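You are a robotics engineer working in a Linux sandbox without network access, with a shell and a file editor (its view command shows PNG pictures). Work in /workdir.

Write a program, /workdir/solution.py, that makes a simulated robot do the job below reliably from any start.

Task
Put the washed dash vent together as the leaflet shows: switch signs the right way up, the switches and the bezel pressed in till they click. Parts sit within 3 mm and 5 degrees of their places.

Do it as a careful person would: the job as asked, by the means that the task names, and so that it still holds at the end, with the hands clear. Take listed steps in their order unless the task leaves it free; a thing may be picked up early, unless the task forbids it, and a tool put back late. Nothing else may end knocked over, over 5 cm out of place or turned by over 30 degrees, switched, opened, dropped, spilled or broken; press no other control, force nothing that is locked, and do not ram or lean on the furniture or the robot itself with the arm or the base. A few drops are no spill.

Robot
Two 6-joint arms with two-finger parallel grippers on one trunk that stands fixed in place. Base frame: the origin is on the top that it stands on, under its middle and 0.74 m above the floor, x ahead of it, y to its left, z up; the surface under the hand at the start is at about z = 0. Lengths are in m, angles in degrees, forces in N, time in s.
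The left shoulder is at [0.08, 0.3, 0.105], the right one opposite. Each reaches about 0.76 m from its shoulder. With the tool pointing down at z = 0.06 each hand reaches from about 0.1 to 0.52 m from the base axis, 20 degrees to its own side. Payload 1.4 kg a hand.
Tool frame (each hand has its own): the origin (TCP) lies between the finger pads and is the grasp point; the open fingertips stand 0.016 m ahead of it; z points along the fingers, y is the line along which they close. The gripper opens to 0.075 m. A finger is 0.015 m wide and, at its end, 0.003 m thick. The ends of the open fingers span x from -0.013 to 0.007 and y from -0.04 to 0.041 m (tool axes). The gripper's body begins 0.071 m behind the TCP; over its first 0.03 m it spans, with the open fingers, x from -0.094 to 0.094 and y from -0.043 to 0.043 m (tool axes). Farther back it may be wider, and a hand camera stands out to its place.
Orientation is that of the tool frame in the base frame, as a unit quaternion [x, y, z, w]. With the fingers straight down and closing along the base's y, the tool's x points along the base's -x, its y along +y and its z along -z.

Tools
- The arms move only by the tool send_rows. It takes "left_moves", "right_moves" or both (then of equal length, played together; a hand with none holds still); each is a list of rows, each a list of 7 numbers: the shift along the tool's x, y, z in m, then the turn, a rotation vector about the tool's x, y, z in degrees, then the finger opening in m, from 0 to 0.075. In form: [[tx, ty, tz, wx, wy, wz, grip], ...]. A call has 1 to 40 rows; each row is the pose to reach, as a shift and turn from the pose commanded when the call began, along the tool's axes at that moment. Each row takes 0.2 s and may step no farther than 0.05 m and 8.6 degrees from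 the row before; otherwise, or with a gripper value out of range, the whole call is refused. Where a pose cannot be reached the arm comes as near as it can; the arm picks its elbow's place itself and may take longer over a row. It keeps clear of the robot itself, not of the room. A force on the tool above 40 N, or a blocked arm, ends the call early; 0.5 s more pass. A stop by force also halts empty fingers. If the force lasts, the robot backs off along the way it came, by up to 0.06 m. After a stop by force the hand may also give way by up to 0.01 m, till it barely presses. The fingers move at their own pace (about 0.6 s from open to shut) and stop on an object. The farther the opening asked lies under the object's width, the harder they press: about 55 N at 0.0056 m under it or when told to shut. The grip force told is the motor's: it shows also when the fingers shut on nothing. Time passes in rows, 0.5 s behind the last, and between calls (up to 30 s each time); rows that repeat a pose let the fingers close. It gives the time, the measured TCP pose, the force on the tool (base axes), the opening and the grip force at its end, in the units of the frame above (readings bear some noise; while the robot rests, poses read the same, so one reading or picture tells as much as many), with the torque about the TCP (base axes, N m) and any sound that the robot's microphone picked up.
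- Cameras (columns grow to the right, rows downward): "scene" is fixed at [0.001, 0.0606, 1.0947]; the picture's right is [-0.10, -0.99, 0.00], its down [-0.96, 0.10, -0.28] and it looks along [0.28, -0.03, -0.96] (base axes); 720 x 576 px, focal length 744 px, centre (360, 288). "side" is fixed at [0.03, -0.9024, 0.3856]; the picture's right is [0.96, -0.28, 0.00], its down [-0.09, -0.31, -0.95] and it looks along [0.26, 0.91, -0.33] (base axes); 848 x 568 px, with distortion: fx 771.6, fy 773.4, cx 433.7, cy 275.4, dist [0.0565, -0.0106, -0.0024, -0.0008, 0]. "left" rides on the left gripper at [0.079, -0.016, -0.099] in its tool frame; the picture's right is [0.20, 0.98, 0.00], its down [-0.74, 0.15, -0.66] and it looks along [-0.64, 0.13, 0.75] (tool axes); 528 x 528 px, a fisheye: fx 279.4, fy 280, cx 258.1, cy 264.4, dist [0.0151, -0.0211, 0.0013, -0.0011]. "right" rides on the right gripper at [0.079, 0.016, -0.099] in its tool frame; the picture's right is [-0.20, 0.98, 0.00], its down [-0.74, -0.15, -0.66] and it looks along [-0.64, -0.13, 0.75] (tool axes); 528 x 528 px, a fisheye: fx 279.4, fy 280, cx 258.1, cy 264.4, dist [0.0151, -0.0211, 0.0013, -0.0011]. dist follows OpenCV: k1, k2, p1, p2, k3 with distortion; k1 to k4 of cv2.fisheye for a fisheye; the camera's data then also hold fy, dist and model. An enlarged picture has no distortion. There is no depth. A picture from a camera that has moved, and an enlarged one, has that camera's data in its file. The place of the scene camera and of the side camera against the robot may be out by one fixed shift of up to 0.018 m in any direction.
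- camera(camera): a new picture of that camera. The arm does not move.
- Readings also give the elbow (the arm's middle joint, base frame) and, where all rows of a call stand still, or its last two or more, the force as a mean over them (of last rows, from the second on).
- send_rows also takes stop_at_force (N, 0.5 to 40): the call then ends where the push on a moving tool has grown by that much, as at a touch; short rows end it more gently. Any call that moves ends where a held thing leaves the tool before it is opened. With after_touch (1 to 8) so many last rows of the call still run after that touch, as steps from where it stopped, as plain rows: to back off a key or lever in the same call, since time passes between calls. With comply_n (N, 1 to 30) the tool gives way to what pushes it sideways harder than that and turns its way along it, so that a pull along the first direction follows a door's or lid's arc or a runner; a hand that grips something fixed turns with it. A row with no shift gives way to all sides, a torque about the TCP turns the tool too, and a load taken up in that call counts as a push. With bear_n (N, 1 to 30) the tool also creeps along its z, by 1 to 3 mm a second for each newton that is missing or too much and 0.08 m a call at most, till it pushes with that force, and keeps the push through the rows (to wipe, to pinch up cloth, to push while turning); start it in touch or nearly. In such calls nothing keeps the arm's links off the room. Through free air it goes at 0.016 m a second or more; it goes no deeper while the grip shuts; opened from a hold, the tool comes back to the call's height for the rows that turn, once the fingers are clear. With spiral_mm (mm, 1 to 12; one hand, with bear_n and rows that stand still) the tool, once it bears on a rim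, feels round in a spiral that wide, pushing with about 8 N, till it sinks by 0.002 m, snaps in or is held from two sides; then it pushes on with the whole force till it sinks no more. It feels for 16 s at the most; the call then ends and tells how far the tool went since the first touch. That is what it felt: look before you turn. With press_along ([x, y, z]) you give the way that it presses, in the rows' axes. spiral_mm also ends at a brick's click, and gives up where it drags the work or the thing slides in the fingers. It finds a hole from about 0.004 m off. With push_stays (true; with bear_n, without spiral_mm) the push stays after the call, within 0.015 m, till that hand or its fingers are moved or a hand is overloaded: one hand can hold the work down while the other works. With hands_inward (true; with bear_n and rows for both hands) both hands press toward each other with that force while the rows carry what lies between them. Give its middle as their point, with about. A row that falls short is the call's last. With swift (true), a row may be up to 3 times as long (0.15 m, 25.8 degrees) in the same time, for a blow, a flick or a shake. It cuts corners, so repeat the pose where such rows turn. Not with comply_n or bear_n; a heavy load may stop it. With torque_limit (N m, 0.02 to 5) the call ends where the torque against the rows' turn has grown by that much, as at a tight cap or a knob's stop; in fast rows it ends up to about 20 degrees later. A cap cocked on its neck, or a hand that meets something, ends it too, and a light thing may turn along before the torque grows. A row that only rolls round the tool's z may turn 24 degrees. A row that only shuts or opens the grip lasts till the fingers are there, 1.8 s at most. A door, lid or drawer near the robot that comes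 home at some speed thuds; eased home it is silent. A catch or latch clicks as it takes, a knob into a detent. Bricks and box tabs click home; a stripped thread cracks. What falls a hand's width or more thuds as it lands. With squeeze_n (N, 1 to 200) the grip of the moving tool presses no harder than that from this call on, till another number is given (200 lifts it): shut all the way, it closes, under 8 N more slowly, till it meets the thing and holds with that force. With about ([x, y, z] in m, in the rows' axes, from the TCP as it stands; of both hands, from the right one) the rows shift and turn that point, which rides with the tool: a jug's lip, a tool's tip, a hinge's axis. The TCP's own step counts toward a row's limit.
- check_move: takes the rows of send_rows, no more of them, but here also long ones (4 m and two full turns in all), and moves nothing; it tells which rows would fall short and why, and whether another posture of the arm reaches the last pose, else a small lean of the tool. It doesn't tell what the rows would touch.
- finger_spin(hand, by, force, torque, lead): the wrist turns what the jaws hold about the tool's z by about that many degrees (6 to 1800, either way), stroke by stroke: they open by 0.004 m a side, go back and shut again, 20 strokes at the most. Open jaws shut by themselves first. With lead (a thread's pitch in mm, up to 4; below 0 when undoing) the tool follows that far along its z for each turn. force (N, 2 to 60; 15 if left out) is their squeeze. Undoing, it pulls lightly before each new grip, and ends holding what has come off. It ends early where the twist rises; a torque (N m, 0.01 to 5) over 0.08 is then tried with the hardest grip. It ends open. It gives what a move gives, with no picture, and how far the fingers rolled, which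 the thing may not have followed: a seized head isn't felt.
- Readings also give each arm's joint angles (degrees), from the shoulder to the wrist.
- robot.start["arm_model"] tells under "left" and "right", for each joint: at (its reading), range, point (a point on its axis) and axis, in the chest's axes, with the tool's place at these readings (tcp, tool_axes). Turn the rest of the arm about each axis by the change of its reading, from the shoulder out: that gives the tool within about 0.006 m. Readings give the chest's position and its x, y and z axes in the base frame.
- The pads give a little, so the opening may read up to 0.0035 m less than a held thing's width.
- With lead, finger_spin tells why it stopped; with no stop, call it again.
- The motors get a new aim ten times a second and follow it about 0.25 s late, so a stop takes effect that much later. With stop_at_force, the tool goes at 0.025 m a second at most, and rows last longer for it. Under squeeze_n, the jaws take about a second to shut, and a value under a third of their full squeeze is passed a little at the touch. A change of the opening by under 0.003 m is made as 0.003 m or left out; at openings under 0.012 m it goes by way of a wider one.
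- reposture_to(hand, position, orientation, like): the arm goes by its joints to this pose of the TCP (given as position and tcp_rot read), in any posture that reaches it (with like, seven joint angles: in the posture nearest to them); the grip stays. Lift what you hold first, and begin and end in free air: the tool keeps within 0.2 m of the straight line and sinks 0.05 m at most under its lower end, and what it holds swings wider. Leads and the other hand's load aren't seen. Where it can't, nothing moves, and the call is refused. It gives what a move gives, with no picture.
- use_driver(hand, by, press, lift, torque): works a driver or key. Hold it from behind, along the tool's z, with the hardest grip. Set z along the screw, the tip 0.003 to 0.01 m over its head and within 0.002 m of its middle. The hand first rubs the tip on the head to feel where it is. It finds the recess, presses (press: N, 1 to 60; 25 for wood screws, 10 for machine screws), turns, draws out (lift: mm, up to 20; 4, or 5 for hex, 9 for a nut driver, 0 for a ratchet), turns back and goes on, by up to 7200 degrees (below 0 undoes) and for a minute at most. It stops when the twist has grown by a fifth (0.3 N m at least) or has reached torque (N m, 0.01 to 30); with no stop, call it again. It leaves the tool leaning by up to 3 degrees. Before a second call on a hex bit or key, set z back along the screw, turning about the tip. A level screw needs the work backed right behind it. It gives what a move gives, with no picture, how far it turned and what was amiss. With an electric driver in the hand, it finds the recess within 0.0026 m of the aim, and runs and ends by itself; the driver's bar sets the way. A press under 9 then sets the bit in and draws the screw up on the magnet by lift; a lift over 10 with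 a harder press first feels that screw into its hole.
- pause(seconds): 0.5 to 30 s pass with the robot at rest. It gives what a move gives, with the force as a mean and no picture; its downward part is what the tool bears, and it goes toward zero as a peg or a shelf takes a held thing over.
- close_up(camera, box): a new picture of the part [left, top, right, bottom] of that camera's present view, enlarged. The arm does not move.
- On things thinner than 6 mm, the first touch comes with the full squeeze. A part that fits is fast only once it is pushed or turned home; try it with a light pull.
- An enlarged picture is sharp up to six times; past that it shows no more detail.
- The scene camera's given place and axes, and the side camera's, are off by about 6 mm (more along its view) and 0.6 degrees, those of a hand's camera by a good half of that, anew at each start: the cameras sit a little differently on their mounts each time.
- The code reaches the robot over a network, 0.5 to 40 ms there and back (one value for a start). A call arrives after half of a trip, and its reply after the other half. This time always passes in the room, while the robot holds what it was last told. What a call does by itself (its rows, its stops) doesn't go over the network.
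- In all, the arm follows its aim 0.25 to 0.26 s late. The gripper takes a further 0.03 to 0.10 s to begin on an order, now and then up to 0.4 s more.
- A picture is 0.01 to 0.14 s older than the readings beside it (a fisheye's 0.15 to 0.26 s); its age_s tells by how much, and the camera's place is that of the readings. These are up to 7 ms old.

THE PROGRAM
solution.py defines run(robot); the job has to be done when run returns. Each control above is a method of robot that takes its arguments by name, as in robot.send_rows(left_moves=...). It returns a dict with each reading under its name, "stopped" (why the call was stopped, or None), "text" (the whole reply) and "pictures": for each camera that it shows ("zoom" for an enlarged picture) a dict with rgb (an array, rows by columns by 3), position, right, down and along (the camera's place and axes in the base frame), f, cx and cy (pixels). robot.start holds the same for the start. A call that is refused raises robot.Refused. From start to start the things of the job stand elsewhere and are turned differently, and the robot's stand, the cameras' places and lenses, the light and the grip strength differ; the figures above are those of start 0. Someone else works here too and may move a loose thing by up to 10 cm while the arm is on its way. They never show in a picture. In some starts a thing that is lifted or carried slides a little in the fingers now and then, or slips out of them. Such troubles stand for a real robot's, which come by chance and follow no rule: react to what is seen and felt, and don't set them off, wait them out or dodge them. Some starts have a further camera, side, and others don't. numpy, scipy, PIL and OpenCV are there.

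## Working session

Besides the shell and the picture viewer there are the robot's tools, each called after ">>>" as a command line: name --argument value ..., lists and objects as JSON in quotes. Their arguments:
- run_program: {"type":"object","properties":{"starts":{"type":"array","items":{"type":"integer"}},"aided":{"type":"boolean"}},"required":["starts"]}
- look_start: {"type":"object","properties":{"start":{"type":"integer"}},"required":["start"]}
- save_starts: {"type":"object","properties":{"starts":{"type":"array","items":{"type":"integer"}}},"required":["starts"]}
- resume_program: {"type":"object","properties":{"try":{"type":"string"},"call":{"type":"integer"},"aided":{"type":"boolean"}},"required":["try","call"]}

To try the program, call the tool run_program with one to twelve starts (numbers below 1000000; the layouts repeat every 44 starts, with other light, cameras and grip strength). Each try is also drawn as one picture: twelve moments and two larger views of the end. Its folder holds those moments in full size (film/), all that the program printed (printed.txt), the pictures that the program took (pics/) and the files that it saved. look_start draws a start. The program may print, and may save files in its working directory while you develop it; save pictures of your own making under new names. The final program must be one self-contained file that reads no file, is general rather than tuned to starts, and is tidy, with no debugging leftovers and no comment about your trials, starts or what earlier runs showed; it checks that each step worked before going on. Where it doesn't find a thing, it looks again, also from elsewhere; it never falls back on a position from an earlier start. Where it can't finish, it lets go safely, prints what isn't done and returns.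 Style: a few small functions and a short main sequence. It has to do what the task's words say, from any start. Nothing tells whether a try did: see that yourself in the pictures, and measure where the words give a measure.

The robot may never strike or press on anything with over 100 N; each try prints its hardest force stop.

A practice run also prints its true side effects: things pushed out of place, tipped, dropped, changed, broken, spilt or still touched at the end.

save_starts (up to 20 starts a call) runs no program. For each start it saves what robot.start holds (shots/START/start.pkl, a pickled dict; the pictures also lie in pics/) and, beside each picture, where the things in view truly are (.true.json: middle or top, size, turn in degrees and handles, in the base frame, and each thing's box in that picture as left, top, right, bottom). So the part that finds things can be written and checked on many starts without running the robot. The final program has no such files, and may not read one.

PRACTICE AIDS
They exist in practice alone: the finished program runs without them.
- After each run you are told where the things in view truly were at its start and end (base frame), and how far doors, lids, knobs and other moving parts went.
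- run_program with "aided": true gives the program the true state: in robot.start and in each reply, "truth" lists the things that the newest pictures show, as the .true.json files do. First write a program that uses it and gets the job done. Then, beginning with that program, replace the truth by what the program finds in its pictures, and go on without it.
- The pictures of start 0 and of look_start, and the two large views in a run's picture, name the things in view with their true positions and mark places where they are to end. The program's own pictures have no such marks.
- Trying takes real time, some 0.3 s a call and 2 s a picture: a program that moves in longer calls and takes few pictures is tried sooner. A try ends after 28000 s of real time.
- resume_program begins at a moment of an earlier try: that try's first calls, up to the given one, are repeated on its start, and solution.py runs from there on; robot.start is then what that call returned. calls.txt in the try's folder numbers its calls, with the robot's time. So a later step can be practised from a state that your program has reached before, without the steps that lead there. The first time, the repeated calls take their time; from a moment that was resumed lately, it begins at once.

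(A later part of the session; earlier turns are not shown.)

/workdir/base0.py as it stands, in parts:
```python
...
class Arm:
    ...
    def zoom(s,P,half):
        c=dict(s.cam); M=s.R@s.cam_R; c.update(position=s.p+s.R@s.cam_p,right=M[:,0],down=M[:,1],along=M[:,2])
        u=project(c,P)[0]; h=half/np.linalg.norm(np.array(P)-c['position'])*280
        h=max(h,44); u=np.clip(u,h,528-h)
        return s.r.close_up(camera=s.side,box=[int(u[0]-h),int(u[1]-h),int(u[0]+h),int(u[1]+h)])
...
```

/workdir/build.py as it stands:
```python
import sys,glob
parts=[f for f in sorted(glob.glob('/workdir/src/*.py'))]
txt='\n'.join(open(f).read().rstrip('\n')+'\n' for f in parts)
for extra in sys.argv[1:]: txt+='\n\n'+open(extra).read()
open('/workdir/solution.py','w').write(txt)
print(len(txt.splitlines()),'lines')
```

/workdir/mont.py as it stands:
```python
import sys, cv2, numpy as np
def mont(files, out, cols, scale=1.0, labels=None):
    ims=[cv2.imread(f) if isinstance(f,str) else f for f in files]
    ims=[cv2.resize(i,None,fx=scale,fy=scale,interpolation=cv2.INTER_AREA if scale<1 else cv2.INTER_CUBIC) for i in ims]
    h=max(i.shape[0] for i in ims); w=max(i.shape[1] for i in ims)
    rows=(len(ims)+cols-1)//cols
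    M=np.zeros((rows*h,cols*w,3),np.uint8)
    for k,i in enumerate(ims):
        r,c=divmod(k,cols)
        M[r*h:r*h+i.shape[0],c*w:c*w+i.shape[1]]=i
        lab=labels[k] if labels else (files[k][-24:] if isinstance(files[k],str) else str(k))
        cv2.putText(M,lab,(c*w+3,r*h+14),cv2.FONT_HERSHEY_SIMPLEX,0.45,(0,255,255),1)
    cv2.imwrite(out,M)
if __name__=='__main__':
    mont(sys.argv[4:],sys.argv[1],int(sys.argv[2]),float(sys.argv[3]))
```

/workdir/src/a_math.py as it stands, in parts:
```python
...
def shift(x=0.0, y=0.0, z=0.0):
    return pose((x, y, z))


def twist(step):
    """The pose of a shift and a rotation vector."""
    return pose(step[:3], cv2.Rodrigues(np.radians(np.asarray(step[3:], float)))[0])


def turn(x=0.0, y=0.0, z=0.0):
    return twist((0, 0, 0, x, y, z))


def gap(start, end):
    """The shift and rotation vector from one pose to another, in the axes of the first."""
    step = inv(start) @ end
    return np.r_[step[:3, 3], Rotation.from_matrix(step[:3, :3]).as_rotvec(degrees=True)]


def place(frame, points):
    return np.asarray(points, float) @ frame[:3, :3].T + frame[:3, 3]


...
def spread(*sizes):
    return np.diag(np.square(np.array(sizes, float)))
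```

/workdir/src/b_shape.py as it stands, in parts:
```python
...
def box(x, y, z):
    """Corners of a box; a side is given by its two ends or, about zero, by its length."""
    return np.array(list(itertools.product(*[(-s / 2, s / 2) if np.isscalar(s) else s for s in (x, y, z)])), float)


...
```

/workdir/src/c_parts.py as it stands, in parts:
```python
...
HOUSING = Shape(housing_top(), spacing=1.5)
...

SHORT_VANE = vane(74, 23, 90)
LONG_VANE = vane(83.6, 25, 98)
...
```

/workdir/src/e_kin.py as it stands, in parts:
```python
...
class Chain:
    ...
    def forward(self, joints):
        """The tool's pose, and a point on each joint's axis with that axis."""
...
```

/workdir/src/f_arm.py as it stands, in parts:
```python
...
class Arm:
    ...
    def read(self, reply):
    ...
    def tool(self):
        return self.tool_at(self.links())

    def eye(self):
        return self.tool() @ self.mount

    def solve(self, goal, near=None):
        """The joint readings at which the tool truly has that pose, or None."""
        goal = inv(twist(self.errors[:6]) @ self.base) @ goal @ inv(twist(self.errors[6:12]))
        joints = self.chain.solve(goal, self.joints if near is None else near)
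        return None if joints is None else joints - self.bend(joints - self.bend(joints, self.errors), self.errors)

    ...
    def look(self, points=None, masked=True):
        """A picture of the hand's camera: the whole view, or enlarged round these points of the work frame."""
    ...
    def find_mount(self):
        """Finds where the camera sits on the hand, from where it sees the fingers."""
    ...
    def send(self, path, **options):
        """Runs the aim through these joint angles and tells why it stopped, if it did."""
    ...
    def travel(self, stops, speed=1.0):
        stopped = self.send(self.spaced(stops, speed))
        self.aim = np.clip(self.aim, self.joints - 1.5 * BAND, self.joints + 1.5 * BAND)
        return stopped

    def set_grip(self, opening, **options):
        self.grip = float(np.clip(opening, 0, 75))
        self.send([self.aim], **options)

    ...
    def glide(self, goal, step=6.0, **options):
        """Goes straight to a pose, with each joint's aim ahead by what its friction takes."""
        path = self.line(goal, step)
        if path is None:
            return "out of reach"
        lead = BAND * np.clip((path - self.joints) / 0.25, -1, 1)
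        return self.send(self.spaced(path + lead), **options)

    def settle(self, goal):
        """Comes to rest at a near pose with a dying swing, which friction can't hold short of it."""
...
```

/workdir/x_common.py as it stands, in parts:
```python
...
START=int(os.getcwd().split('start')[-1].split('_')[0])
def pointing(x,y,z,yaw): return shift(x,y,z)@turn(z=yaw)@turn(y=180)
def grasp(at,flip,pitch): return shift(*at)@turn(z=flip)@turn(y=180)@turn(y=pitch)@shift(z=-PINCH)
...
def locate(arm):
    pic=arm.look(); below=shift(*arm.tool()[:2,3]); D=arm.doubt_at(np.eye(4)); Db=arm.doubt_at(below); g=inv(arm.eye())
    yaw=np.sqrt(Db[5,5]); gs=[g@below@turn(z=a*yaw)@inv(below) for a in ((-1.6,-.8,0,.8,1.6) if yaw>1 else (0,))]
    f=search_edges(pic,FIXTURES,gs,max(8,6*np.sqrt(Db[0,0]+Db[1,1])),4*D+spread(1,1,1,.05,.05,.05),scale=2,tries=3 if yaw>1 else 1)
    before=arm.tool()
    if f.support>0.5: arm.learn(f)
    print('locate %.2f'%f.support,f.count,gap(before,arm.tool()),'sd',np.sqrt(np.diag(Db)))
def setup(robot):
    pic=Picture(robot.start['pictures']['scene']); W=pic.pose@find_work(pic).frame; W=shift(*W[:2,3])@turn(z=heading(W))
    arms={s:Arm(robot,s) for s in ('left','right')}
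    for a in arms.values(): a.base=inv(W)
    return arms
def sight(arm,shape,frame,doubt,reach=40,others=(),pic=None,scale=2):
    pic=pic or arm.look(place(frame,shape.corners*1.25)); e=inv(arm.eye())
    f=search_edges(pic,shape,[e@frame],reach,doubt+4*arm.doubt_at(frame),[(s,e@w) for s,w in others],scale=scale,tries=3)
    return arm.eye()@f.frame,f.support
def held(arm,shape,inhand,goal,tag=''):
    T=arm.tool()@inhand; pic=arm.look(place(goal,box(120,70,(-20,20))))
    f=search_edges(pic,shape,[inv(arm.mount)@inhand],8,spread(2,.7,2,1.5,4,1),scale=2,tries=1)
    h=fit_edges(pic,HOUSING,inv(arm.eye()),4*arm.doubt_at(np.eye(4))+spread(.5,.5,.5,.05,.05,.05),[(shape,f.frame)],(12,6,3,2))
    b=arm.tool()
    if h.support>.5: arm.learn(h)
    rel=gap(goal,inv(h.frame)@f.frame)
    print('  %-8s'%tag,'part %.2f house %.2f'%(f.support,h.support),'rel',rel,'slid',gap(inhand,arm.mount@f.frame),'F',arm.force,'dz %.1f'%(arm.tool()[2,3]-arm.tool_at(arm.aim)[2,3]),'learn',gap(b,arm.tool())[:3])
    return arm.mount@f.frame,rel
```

View /workdir/v/a.png

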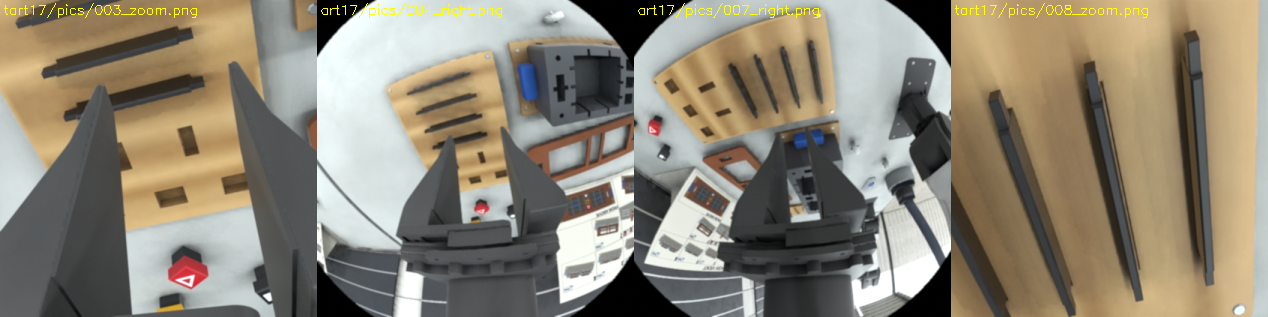

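```bash
cd /workdir && sed -i 's/vane(74, 23, 90)/vane(75, 23, 90)/' src/c_parts.py && cat >> x_common.py <<'E'
_log=open('log.txt','w'); _print=print
def print(*a,**k): _print(*a,**k,file=_log,flush=True)
E
sed -i 's/8,spread(2,.7,2,1.5,4,1),scale=2,tries=1)/8,spread(1,.5,1,1,.5,.7),scale=2,tries=1)/' x_common.py
cat > x_v3.py <<'E'
def run(robot):
    rng=np.random.default_rng(START)
    arms=setup(robot); R,L=arms['right'],arms['left']
    q=L.joints.copy(); q[0]=-80; L.travel([q])
    R.grip=40; R.travel([R.solve(pointing(0,-250,140,0))]); print('mount',R.find_mount(),R.mount[:3,3]); locate(R)
    x,y=2,-48
    P=shift(x,-275,27)@turn(z=90); G=shift(0,y,80)     # G: tabs resting on the top
    g=grasp((0,0,-5.5),0,-15)
    R.grip=20; R.travel([R.solve(shift(z=100)@P@g)]); R.glide(shift(z=30)@P@g,15); locate(R)
    P,s=sight(R,SHORT_VANE,P,spread(1,1,.5,3,.5,.5)); P=shift(*P[:3,3])@turn(z=90)
    R.settle(shift(z=25)@P@g); print(R.glide(P@g),gap(P@g,R.tool())); R.set_grip(0)
    in0=inv(R.tool())@P; R.glide(shift(z=25)@P@g); R.glide(shift(z=100)@P@g,20)
    R.travel([R.solve(shift(z=45)@G@g)]); locate(R)
    for n in range(18):
        mode=n%3; off=twist((0,rng.normal(0,.8),0,0,0,rng.normal(0,.3)))
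        at=lambda y,z,w=0: G@off@shift(0,y,z)@turn(z=w)@inv(inhand)
        inhand=in0; R.settle(at(0,22)); print('mode',mode)
        inhand,rel=held(R,SHORT_VANE,in0,G,'hover')
        for k in range(4):
            R.glide(at(0,1),4); inhand,rel=held(R,SHORT_VANE,in0,G,'near')
            if rel[2]<5: break
            R.glide(at(0,17),4)
        if mode==0:
            ps=[]
            for a in (0,1.5,3,4,2.5,1,-.5,-2,-3,-4,-2.5,-1,.5): ps+=[at(a,2),at(a,-9),at(a,-9)]
            R.send([R.solve(p) for p in ps]); inhand,rel=held(R,SHORT_VANE,in0,G,'RESULT0')
        if mode==1:
            R.glide(at(0,0),4)
            T=R.chain.forward(R.aim)[0]; d=T[:3,:3].T@[0,0,-1]
            R.reply=robot.send_rows(right_moves=[[0,0,0,0,0,0,0]]*3,bear_n=5,spiral_mm=3,press_along=[float(v) for v in d]); R.read(R.reply); R.aim=R.joints.copy()
            print(R.reply['stopped'],R.reply['text'].split('left_position')[0],R.reply['text'].split('chest axes')[1][60:]); inhand,rel=held(R,SHORT_VANE,in0,G,'RESULT1')
        if mode==2:
            R.glide(at(0,0),4); R.set_grip(12); T=R.tool()
            P,s=sight(R,SHORT_VANE,G,spread(1,2,2,3,2,1),10); print('  free %.2f'%s,gap(G,P))
            ps=[at(a,0) for a in (2,4,5.5,7,8.5,10,6,0,-4,-5.5,-7,-8.5,-10,-5,0)]
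            R.send([R.solve(p) for p in ps])
            pic=R.look(place(G,box(120,70,(-40,0))))
            (P1,s1),(P2,s2)=[sight(R,SHORT_VANE,F,spread(1,2,1,3,1,1),10,[(HOUSING,np.eye(4))],pic) for F in (G,shift(0,y,42.5))]
            print('  RESULT2 top %.2f'%s1,gap(G,P1),'seat %.2f'%s2,gap(G,P2)); P=P1 if s1>s2 else shift(0,y,42.5)
            R.glide(P@g,4); R.set_grip(0); in0=inv(R.tool())@P; in0=inv(g)@shift(*gap(inv(g),in0)[:3]*(1,0,1)); print('  opening',R.opening)
        T=R.tool(); R.glide(shift(z=at(0,22)[2,3]-T[2,3])@T,5)
E
python3 build.py x_common.py x_v3.py
```

```text
758 lines
```

>>> run_program --starts '[0,8]'

```text
start 0: the program ran to its end; ended at 437 s after 190 calls; force stops 0; side effects: vent rear2 is still touched; picture: runs/012_start0/film.png
truly, at the start (base frame, m): short vane middle [0.24, -0.245, 0.016], turned -90.0 degrees; short vane middle [0.272, -0.245, 0.016], turned -90.0 degrees; short vane middle [0.304, -0.245, 0.016], turned -90.0 degrees; short vane middle [0.336, -0.245, 0.016], turned -90.0 degrees; long vane middle [0.25, 0.305, 0.017], turned -90.0 degrees; long vane middle [0.282, 0.305, 0.017], turned -90.0 degrees; long vane middle [0.346, 0.305, 0.017], turned -90.0 degrees; long vane middle [0.41, 0.305, 0.017], turned -90.0 degrees; slider vane middle [0.045, 0.116, 0.004], turned 163.0 degrees; slider vane middle [0.512, 0.361, 0.004], turned -80.0 degrees; vent thumbwheel middle [0.184, -0.027, 0.015], turned -65.0 degrees; vent thumbwheel middle [0.125, -0.254, 0.015], turned -21.0 degrees; hazard switch middle [0.491, -0.252, 0.014], turned 159.0 degrees; demister switch middle [0.302, -0.417, 0.014], turned 41.0 degrees; lock switch middle [0.431, -0.153, 0.014], turned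 -171.0 degrees; vent bezel middle [0.412, 0.044, 0.009], turned -89.0 degrees
truly, at the end (base frame, m): short vane middle [0.24, -0.245, 0.016], turned -90.0 degrees; short vane middle [0.271, -0.018, 0.092], turned -180.0 degrees; short vane middle [0.304, -0.245, 0.016], turned -90.0 degrees; short vane middle [0.336, -0.245, 0.016], turned -90.0 degrees; long vane middle [0.25, 0.305, 0.017], turned -90.0 degrees; long vane middle [0.282, 0.305, 0.017], turned -90.0 degrees; long vane middle [0.346, 0.305, 0.017], turned -90.0 degrees; long vane middle [0.41, 0.305, 0.017], turned -90.0 degrees; slider vane middle [0.045, 0.116, 0.004], turned 163.0 degrees; slider vane middle [0.512, 0.361, 0.004], turned -80.0 degrees; vent thumbwheel middle [0.184, -0.027, 0.015], turned -65.0 degrees; vent thumbwheel middle [0.125, -0.254, 0.015], turned -21.0 degrees; hazard switch middle [0.491, -0.252, 0.014], turned 159.0 degrees; demister switch middle [0.302, -0.417, 0.014], turned 41.0 degrees; lock switch middle [0.431, -0.153, 0.014], turned -171.0 degrees; vent bezel middle [0.412, 0.044, 0.009], turned -89.0 degrees

start 8: the program ran to its end; ended at 425 s after 197 calls; force stops 0; side effects: vent rear2 is still touched; picture: runs/012_start8/film.png
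truly, at the start (base frame, m): short vane middle [0.24, -0.245, 0.016], turned -90.0 degrees; short vane middle [0.272, -0.245, 0.016], turned -90.0 degrees; short vane middle [0.304, -0.245, 0.016], turned -90.0 degrees; short vane middle [0.336, -0.245, 0.016], turned -90.0 degrees; long vane middle [0.25, 0.305, 0.017], turned -90.0 degrees; long vane middle [0.282, 0.305, 0.017], turned -90.0 degrees; long vane middle [0.346, 0.305, 0.017], turned -90.0 degrees; long vane middle [0.41, 0.305, 0.017], turned -90.0 degrees; slider vane middle [0.449, 0.405, 0.004], turned 121.0 degrees; slider vane middle [0.147, 0.183, 0.004], turned -150.0 degrees; vent thumbwheel middle [0.478, -0.279, 0.015], turned -68.0 degrees; vent thumbwheel middle [0.215, -0.154, 0.011], turned -87.0 degrees; hazard switch middle [0.495, -0.157, 0.014], turned -62.0 degrees; demister switch middle [0.569, -0.291, 0.014], turned 89.0 degrees; lock switch middle [0.369, -0.152, 0.014], turned 82.0 degrees; vent bezel middle [0.408, 0.08, 0.009], turned -88.0 degrees
truly, at the end (base frame, m): short vane middle [0.24, -0.245, 0.016], turned -90.0 degrees; short vane middle [0.271, -0.018, 0.09], turned -180.0 degrees; short vane middle [0.304, -0.245, 0.016], turned -90.0 degrees; short vane middle [0.336, -0.245, 0.016], turned -90.0 degrees; long vane middle [0.25, 0.305, 0.017], turned -90.0 degrees; long vane middle [0.282, 0.305, 0.017], turned -90.0 degrees; long vane middle [0.346, 0.305, 0.017], turned -90.0 degrees; long vane middle [0.41, 0.305, 0.017], turned -90.0 degrees; slider vane middle [0.449, 0.405, 0.004], turned 121.0 degrees; slider vane middle [0.147, 0.183, 0.004], turned -150.0 degrees; vent thumbwheel middle [0.478, -0.279, 0.015], turned -68.0 degrees; vent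 thumbwheel middle [0.215, -0.154, 0.011], turned -87.0 degrees; hazard switch middle [0.495, -0.157, 0.014], turned -62.0 degrees; demister switch middle [0.569, -0.291, 0.014], turned 89.0 degrees; lock switch middle [0.369, -0.152, 0.014], turned 82.0 degrees; vent bezel middle [0.408, 0.08, 0.009], turned -88.0 degrees
```

```bash
cd /workdir && for s in 0 8; do echo start $s; grep -v -E 'hover|locate|^$' runs/012_start$s/log.txt | sed -E 's/house.*rel//; s/slid \[.*F/F/; s/learn.*//; s/ +/ /g' | cut -c1-230; done
```

```text
start 0
mount True [ 80.98 15.4 -95.78]
None [-1.46 1.17 1.03 -0.63 0.1 -0.03]
mode 0
 near part 0.65 [ 0.72 -1.17 1.87 -0.22 -0.23 -0.54] F [-0.1 0.4 1.4] dz 6.7 
 RESULT0 part 0.51 [ 1.18 0.05 -6.24 0.22 0.19 -0.3 ] F [2.1 3.6 1.1] dz 4.5 
mode 1
 near part 0.65 [ 1.49 -0.68 2.05 -0.17 -0.47 -0.1 ] F [1.2 0.3 1.1] dz 7.0 
None clock: 69.5
 
 RESULT1 part 0.02 [ 0.04 0.17 -39.08 0.81 0.01 -0.68] F [-0.34 -0.87 6.47] dz 0.0 
mode 2
 near part 0.55 [-1.76 -1.51 0.99 -0.12 -0.34 -0.31] F [2.7 2.3 1.8] dz -0.4 
 free 0.30 [-0.01 1.35 -0.06 -0.18 -0.71 -0.05]
 RESULT2 top 0.42 [ 0.01 2.68 0. -2.31 -0.01 -0.09] seat 0.53 [ 0.13 0.63 -37.14 -0.01 -0.1 0.03]
 opening 3.0
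mode 0
 near part 0.62 [ 0.38 0.94 3.21 -0.04 -0.24 0.24] F [0.3 1. 2.1] dz 7.0 
 RESULT0 part 0.65 [ 1.34 3.79 0.87 0.84 -0.65 0.56] F [1.1 1.3 4.1] dz 9.7 
mode 1
 near part 0.65 [-0.05 -1.94 0.51 -0.53 0.05 -0.7 ] F [2.4 1.8 0.5] dz 1.3 
None clock: 138.3
 
 RESULT1 part 0.02 [ -1.18 0.17 -38.3 1.98 -1.14 -0.02] F [ 0.11 -0.51 6.2 ] dz 0.0 
mode 2
 near part 0.62 [-0.06 0.71 2.27 0.11 -0.12 -0.18] F [2. 2.3 0.8] dz 0.4 
 free 0.30 [-0.2 1.32 -1.15 0.83 0.21 0.17]
 RESULT2 top 0.42 [-0.85 3.33 -0.42 -0.35 -0.11 0.55] seat 0.54 [ 0.18 1.98 -36.9 0.23 -0.14 0.57]
 opening 3.0
mode 0
 near part 0.63 [-0.32 -2.52 3.38 -0.1 -0.09 -0.33] F [1.4 0.6 2.4] dz 7.3 
 RESULT0 part 0.49 [-0.36 -0.26 -6.74 0.59 -0.04 -0.14] F [0.7 0.8 2.2] dz 3.2 
mode 1
 near part 0.61 [ 0.51 -1.52 -0.32 -0.21 -0.08 -0.44] F [-0.1 0. 0.8] dz 5.9 
None clock: 207.2
 
 RESULT1 part 0.02 [ 0.19 -0.1 -38.92 1.38 -0.65 -0.34] F [ 0.08 -1.11 6.34] dz 0.0 
mode 2
 near part 0.67 [ 1.01 -0.33 3.93 -0.09 -0.13 -0.11] F [2.2 2.8 0.1] dz 2.5 
 free 0.33 [-0.67 1.94 -1.22 0.08 -0.25 0.14]
 RESULT2 top 0.39 [-0.69 1.86 -0.47 -0.46 -0.04 0.14] seat 0.60 [ 0.14 1.22 -37.01 -0.07 -0.09 0.23]
 opening 3.0
mode 0
 near part 0.60 [-0.03 0.27 0.59 -0.07 -0.07 0.48] F [-0.6 -0.2 0. ] dz 1.2 
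 RESULT0 part 0.48 [-0.22 0.95 -7.11 0.12 0.43 0.1 ] F [2. 0.8 1.1] dz 3.2 
mode 1
 near part 0.60 [ 0.42 -1.16 0.36 -0.37 -0.15 0.25] F [1. 0.7 2.4] dz 1.2 
None clock: 276.3
 
 RESULT1 part 0.02 [ -0.57 -0.28 -37.92 1.47 -0.66 0.23] F [ 0.07 -1.13 6.4 ] dz 0.0 
mode 2
 near part 0.63 [-0.91 -1.35 2.74 0.04 -0.04 0.31] F [1.9 3.2 0.5] dz 0.6 
 free 0.33 [-0.34 1.42 -0.58 -0.01 -0.31 0.12]
 RESULT2 top 0.41 [-0.34 2.92 0.05 -0.31 0.05 0.29] seat 0.56 [ 0.12 1.59 -37.04 0.07 -0.08 0.21]
 opening 3.0
mode 0
 near part 0.63 [-0.05 -0.12 2.21 -0.18 0.13 -0.02] F [-0.8 -0.5 0.7] dz 6.4 
 RESULT0 part 0.59 [ 0.51 0.34 -2.96 0.2 0.22 0.15] F [0.8 1.4 1.2] dz 6.1 
mode 1
 near part 0.63 [-0.44 -0.65 1.21 -0.39 0.31 -0.31] F [1. 0.1 0.4] dz 6.8 
None clock: 344.8
 
 RESULT1 part 0.02 [ -1.18 -0.15 -38.25 2.12 -1.31 -0.3 ] F [ 0.61 -0.64 6.22] dz 0.0 
mode 2
 near part 0.65 [-0.47 -0.61 2.92 0.17 -0.13 0. ] F [2.3 3.8 0.6] dz 0.6 
 free 0.30 [-0.24 2.12 -0.68 -0.03 -0.76 0.15]
 RESULT2 top 0.44 [0.44 1.74 0.21 0.08 0.05 0.3 ] seat 0.59 [ 0.06 1.39 -37.05 0.1 -0.09 0.29]
 opening 3.0
mode 0
 near part 0.60 [ 0.93 -1.7 0.32 -0.51 0.26 -0.19] F [2.5 1.9 0.9] dz -1.3 
 RESULT0 part 0.47 [-0.98 0.25 -5.9 0.3 -0.01 -0.01] F [1. 1.1 1.3] dz 4.0 
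mode 1
 near part 0.64 [ 0.63 -0.21 1.95 -0.12 0.01 0.07] F [1. 0.9 1.4] dz 2.4 
None clock: 413.4
 
 RESULT1 part 0.03 [ 0.05 -0.09 -38.89 0.67 -0.71 0.71] F [-0.19 -1.3 6.44] dz 0.0 
mode 2
 near part 0.63 [-0.35 -1.44 2.38 -0.46 -0.06 -0.01] F [3.1 2.8 1.1] dz 0.5 
 free 0.29 [-0.15 0.63 -0.47 0.05 -0.32 0.06]
 RESULT2 top 0.43 [-0.22 1.58 0.09 0.38 0.08 0.34] seat 0.56 [ 0.17 1.43 -36.99 0.05 -0.09 0.3 ]
 opening 3.0
start 8
mount True [ 81.58 12.61 -100.7 ]
None [-0.61 2.77 -2.11 -0.36 0.23 0.09]
mode 0
 near part 0.40 [-0.52 0.16 1.57 0.79 -0.01 -1.26] F [0.2 0.1 2.4] dz 5.7 
 RESULT0 part 0.40 [-2.56 -3.18 -3.5 0.1 0.35 -0.66] F [0.3 0.3 3. ] dz 7.2 
mode 1
 near part 0.44 [ 0.44 -0.25 7.02 0.01 -0.46 -0.19] F [0.3 1.5 8.5] dz 13.1 
 near part 0.43 [-0.85 -1.43 0.04 -0.22 -0.26 -0.3 ] F [0.6 1.3 1.3] dz 5.2 
None clock: 66.3
 
 RESULT1 part 0.42 [ 0.49 -1.1 -3.45 4.3 -0.37 -0.57] F [-0.24 0.38 7.05] dz 0.0 
mode 2
 near part 0.45 [-0.5 -0.87 2.23 -0.27 -0.13 -0.24] F [1.3 2.5 1.4] dz 9.0 
 free 0.36 [-0.74 0.23 -1.1 0.67 -0.08 0.61]
 RESULT2 top 0.43 [-0.32 1.9 -0.08 -1.82 -0.05 0.07] seat 0.54 [ -0.12 1.69 -37.13 0.19 0.02 0.47]
 opening 3.1
mode 0
 near part 0.56 [-0.05 0.22 0.77 -0.53 -0.07 0.27] F [0. 0.4 1.3] dz 6.7 
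 RESULT0 part 0.52 [ 2.38 0.41 -5.07 -0.26 -0.24 0.09] F [0.6 0.9 0.5] dz 3.9 
mode 1
 near part 0.55 [-0.78 0.44 0.97 -0.34 0.03 0.56] F [-1.5 -1.4 1.8] dz 5.9 
None clock: 130.2
 
 RESULT1 part 0.57 [-0.65 0.51 -0.98 -0.75 -0.16 0.57] F [-0.01 -2.11 7.3 ] dz 0.0 
mode 2
 near part 0.59 [ 0.84 2.63 3.96 0.06 -0.1 -0.26] F [1. 2.3 2.3] dz 9.7 
 free 0.60 [-0.64 2.72 -0.69 0.19 -0.2 -0.33]
 RESULT2 top 0.39 [0.21 1.86 0.02 0.84 0.04 0.24] seat 0.54 [ 0.15 2.05 -37.02 0.17 -0.09 0.32]
 opening 3.1
mode 0
 near part 0.59 [ 1.17 2.14 1.16 0.07 -0.4 0.15] F [-0.2 0.2 2.2] dz 7.3 
 RESULT0 part 0.62 [ 0.38 0.42 -2.12 -0.05 -0.48 0.41] F [ 0.4 -0.2 1.3] dz 7.4 
mode 1
 near part 0.59 [-0.21 -0.48 0.25 -0.2 -0.02 -0.04] F [-0.7 0. 2.2] dz 5.0 
None clock: 196.3
 
 RESULT1 part 0.04 [ 0.22 -0.04 -36.63 0.69 -1.49 0.19] F [ 0.79 -1.07 6.5 ] dz 0.0 
mode 2
 near part 0.60 [-1.78 1.18 10.37 0.9 0.01 0.64] F [0.3 1.8 3.5] dz 9.1 
 near part 0.58 [-0.62 0.03 3.05 0.19 -0.04 0.17] F [ 0.5 -0.2 2. ] dz 8.9 
 free 0.36 [-0.13 0.34 -0.26 0.03 -0.02 0.19]
 RESULT2 top 0.41 [-0.28 2.34 -0.1 0.73 -0.07 0.06] seat 0.51 [ 0.01 2.96 -37.15 0.53 -0.01 0.46]
 opening 3.1
mode 0
 near part 0.58 [ 0.28 0.26 0.72 -0.07 -0.11 -0.23] F [-0.2 1.3 1.4] dz 6.9 
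 RESULT0 part 0.51 [ 0.16 0.38 -5.79 0.15 0.07 0.12] F [0.9 0.9 1.1] dz 3.2 
mode 1
 near part 0.60 [ 0.1 0.78 0.66 0.15 -0.17 -0.08] F [-1.4 -2. 0.6] dz 5.1 
None clock: 266.6
 
 RESULT1 part 0.06 [ 0.93 0.34 -37.84 0.22 -0.53 0.33] F [-0.21 -1.52 6.48] dz 0.0 
mode 2
 near part 0.59 [ 0. -1.84 3.37 -0.02 -0.11 -0. ] F [1.3 2.4 0.5] dz 1.2 
 free 0.43 [ 0.11 -0.08 0.04 -0.35 -0.42 -0.12]
 RESULT2 top 0.49 [ 0.63 1.45 0.72 -0.58 0.16 -0.67] seat 0.54 [ -0.22 -0.36 -37.36 0.18 0.06 0.53]
 opening 3.1
mode 0
 near part 0.56 [-2.1 -0.31 1.64 -0.15 -0.22 -0.05] F [1. 2.7 2.7] dz 6.4 
 RESULT0 part 0.57 [ 1.22 0.41 -3.06 0.01 0.05 -0.03] F [0.2 0.6 1. ] dz 7.2 
mode 1
 near part 0.57 [ 0.93 1.41 5.31 0.2 -0.13 -0.27] F [1. 0.1 2.2] dz 8.2 
 near part 0.57 [ 0.42 0.58 1.27 0.15 -0.11 -0.23] F [2.5 1.9 1.5] dz 3.2 
None clock: 334.1
 
 RESULT1 part 0.05 [ -0.36 -0.09 -37.99 0.36 -0.87 -0.1 ] F [ 0.35 -1.22 6.59] dz 0.0 
mode 2
 near part 0.57 [-0.46 -0.15 1.67 0.14 0.17 0.33] F [2.7 3.4 0.2] dz -0.9 
 free 0.33 [-0.1 -0.18 -0.63 -0.18 -0.19 0.15]
 RESULT2 top 0.46 [-0.11 2.93 -0.09 0.52 -0.17 0.21] seat 0.51 [ 0.02 1.22 -37.16 0.4 0.02 0.59]
 opening 3.1
mode 0
 near part 0.55 [-1.25 -0.48 0.37 0.02 -0.12 -0.65] F [3.3 4.3 0.9] dz 0.5 
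 RESULT0 part 0.52 [-0.1 -0.05 -3.98 0.17 -0.13 -0.52] F [-0.4 -0.4 0.4] dz 4.9 
mode 1
 near part 0.59 [-0.04 -0.12 2.98 -0.41 0.19 0.43] F [0.1 0.7 1. ] dz 8.0 
None clock: 401.7
 
 RESULT1 part 0.05 [ -0.29 -0.01 -38.66 1.22 -0.66 0.21] F [ 0.13 -1.02 6.41] dz 0.0 
mode 2
 near part 0.60 [ 0.86 -0.46 2.85 -0.18 0.21 0.34] F [1.7 1.9 1.7] dz 3.6 
 free 0.39 [-0. 1.6 -0.82 1.07 -0.58 -0.11]
 RESULT2 top 0.46 [ 0.13 1.79 0.27 -0.38 0.1 -0.45] seat 0.52 [ 0.03 -0.25 -37.18 0.29 0.02 0.28]
 opening 3.1
```

```bash
cd /workdir && for s in 0 8; do grep -n -E 'close_up|send_rows' runs/012_start$s/calls.txt | sed -n '22,40p' | awk '{print $1,$4}' | tr '\n' ' '; echo; ls runs/012_start$s/pics | grep zoom.png | sed -n '8,14p' | tr '\n' ' '; done; python3 - <<'E'
from lib import *
ims=[]
for s in (0,8):
    fs=sorted(glob.glob(f'runs/012_start{s}/pics/*zoom.png'))
    o=0 if s==0 else 1
    ims+=[np.clip(cv2.imread(f)*1.7,0,255).astype(np.uint8) for f in (fs[9+o],fs[10+o],fs[11+o],fs[20+o])]
mont(ims,'v/a.png',4,.65)
E
```

```text
25:25 send_rows 26:26 close_up 27:27 send_rows 28:28 close_up 29:29 send_rows 30:30 send_rows 31:31 close_up 32:32 send_rows 33:33 send_rows 34:34 send_rows 35:35 close_up 36:36 send_rows 37:37 close_up 38:38 send_rows 39:39 send_rows 40:40 close_up 41:41 send_rows 42:42 close_up 43:43 send_rows 
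039_zoom.png 044_zoom.png 047_zoom.png 050_zoom.png 053_zoom.png 059_zoom.png 062_zoom.png 25:25 close_up 26:26 send_rows 27:27 close_up 28:28 send_rows 29:29 send_rows 30:30 close_up 31:31 send_rows 32:32 send_rows 33:33 close_up 34:34 send_rows 35:35 send_rows 36:36 send_rows 37:37 close_up 38:38 send_rows 39:39 close_up 40:40 send_rows 41:41 send_rows 42:42 close_up 43:43 send_rows 
036_zoom.png 041_zoom.png 046_zoom.png 048_zoom.png 052_zoom.png 054_zoom.png 062_zoom.png 
```

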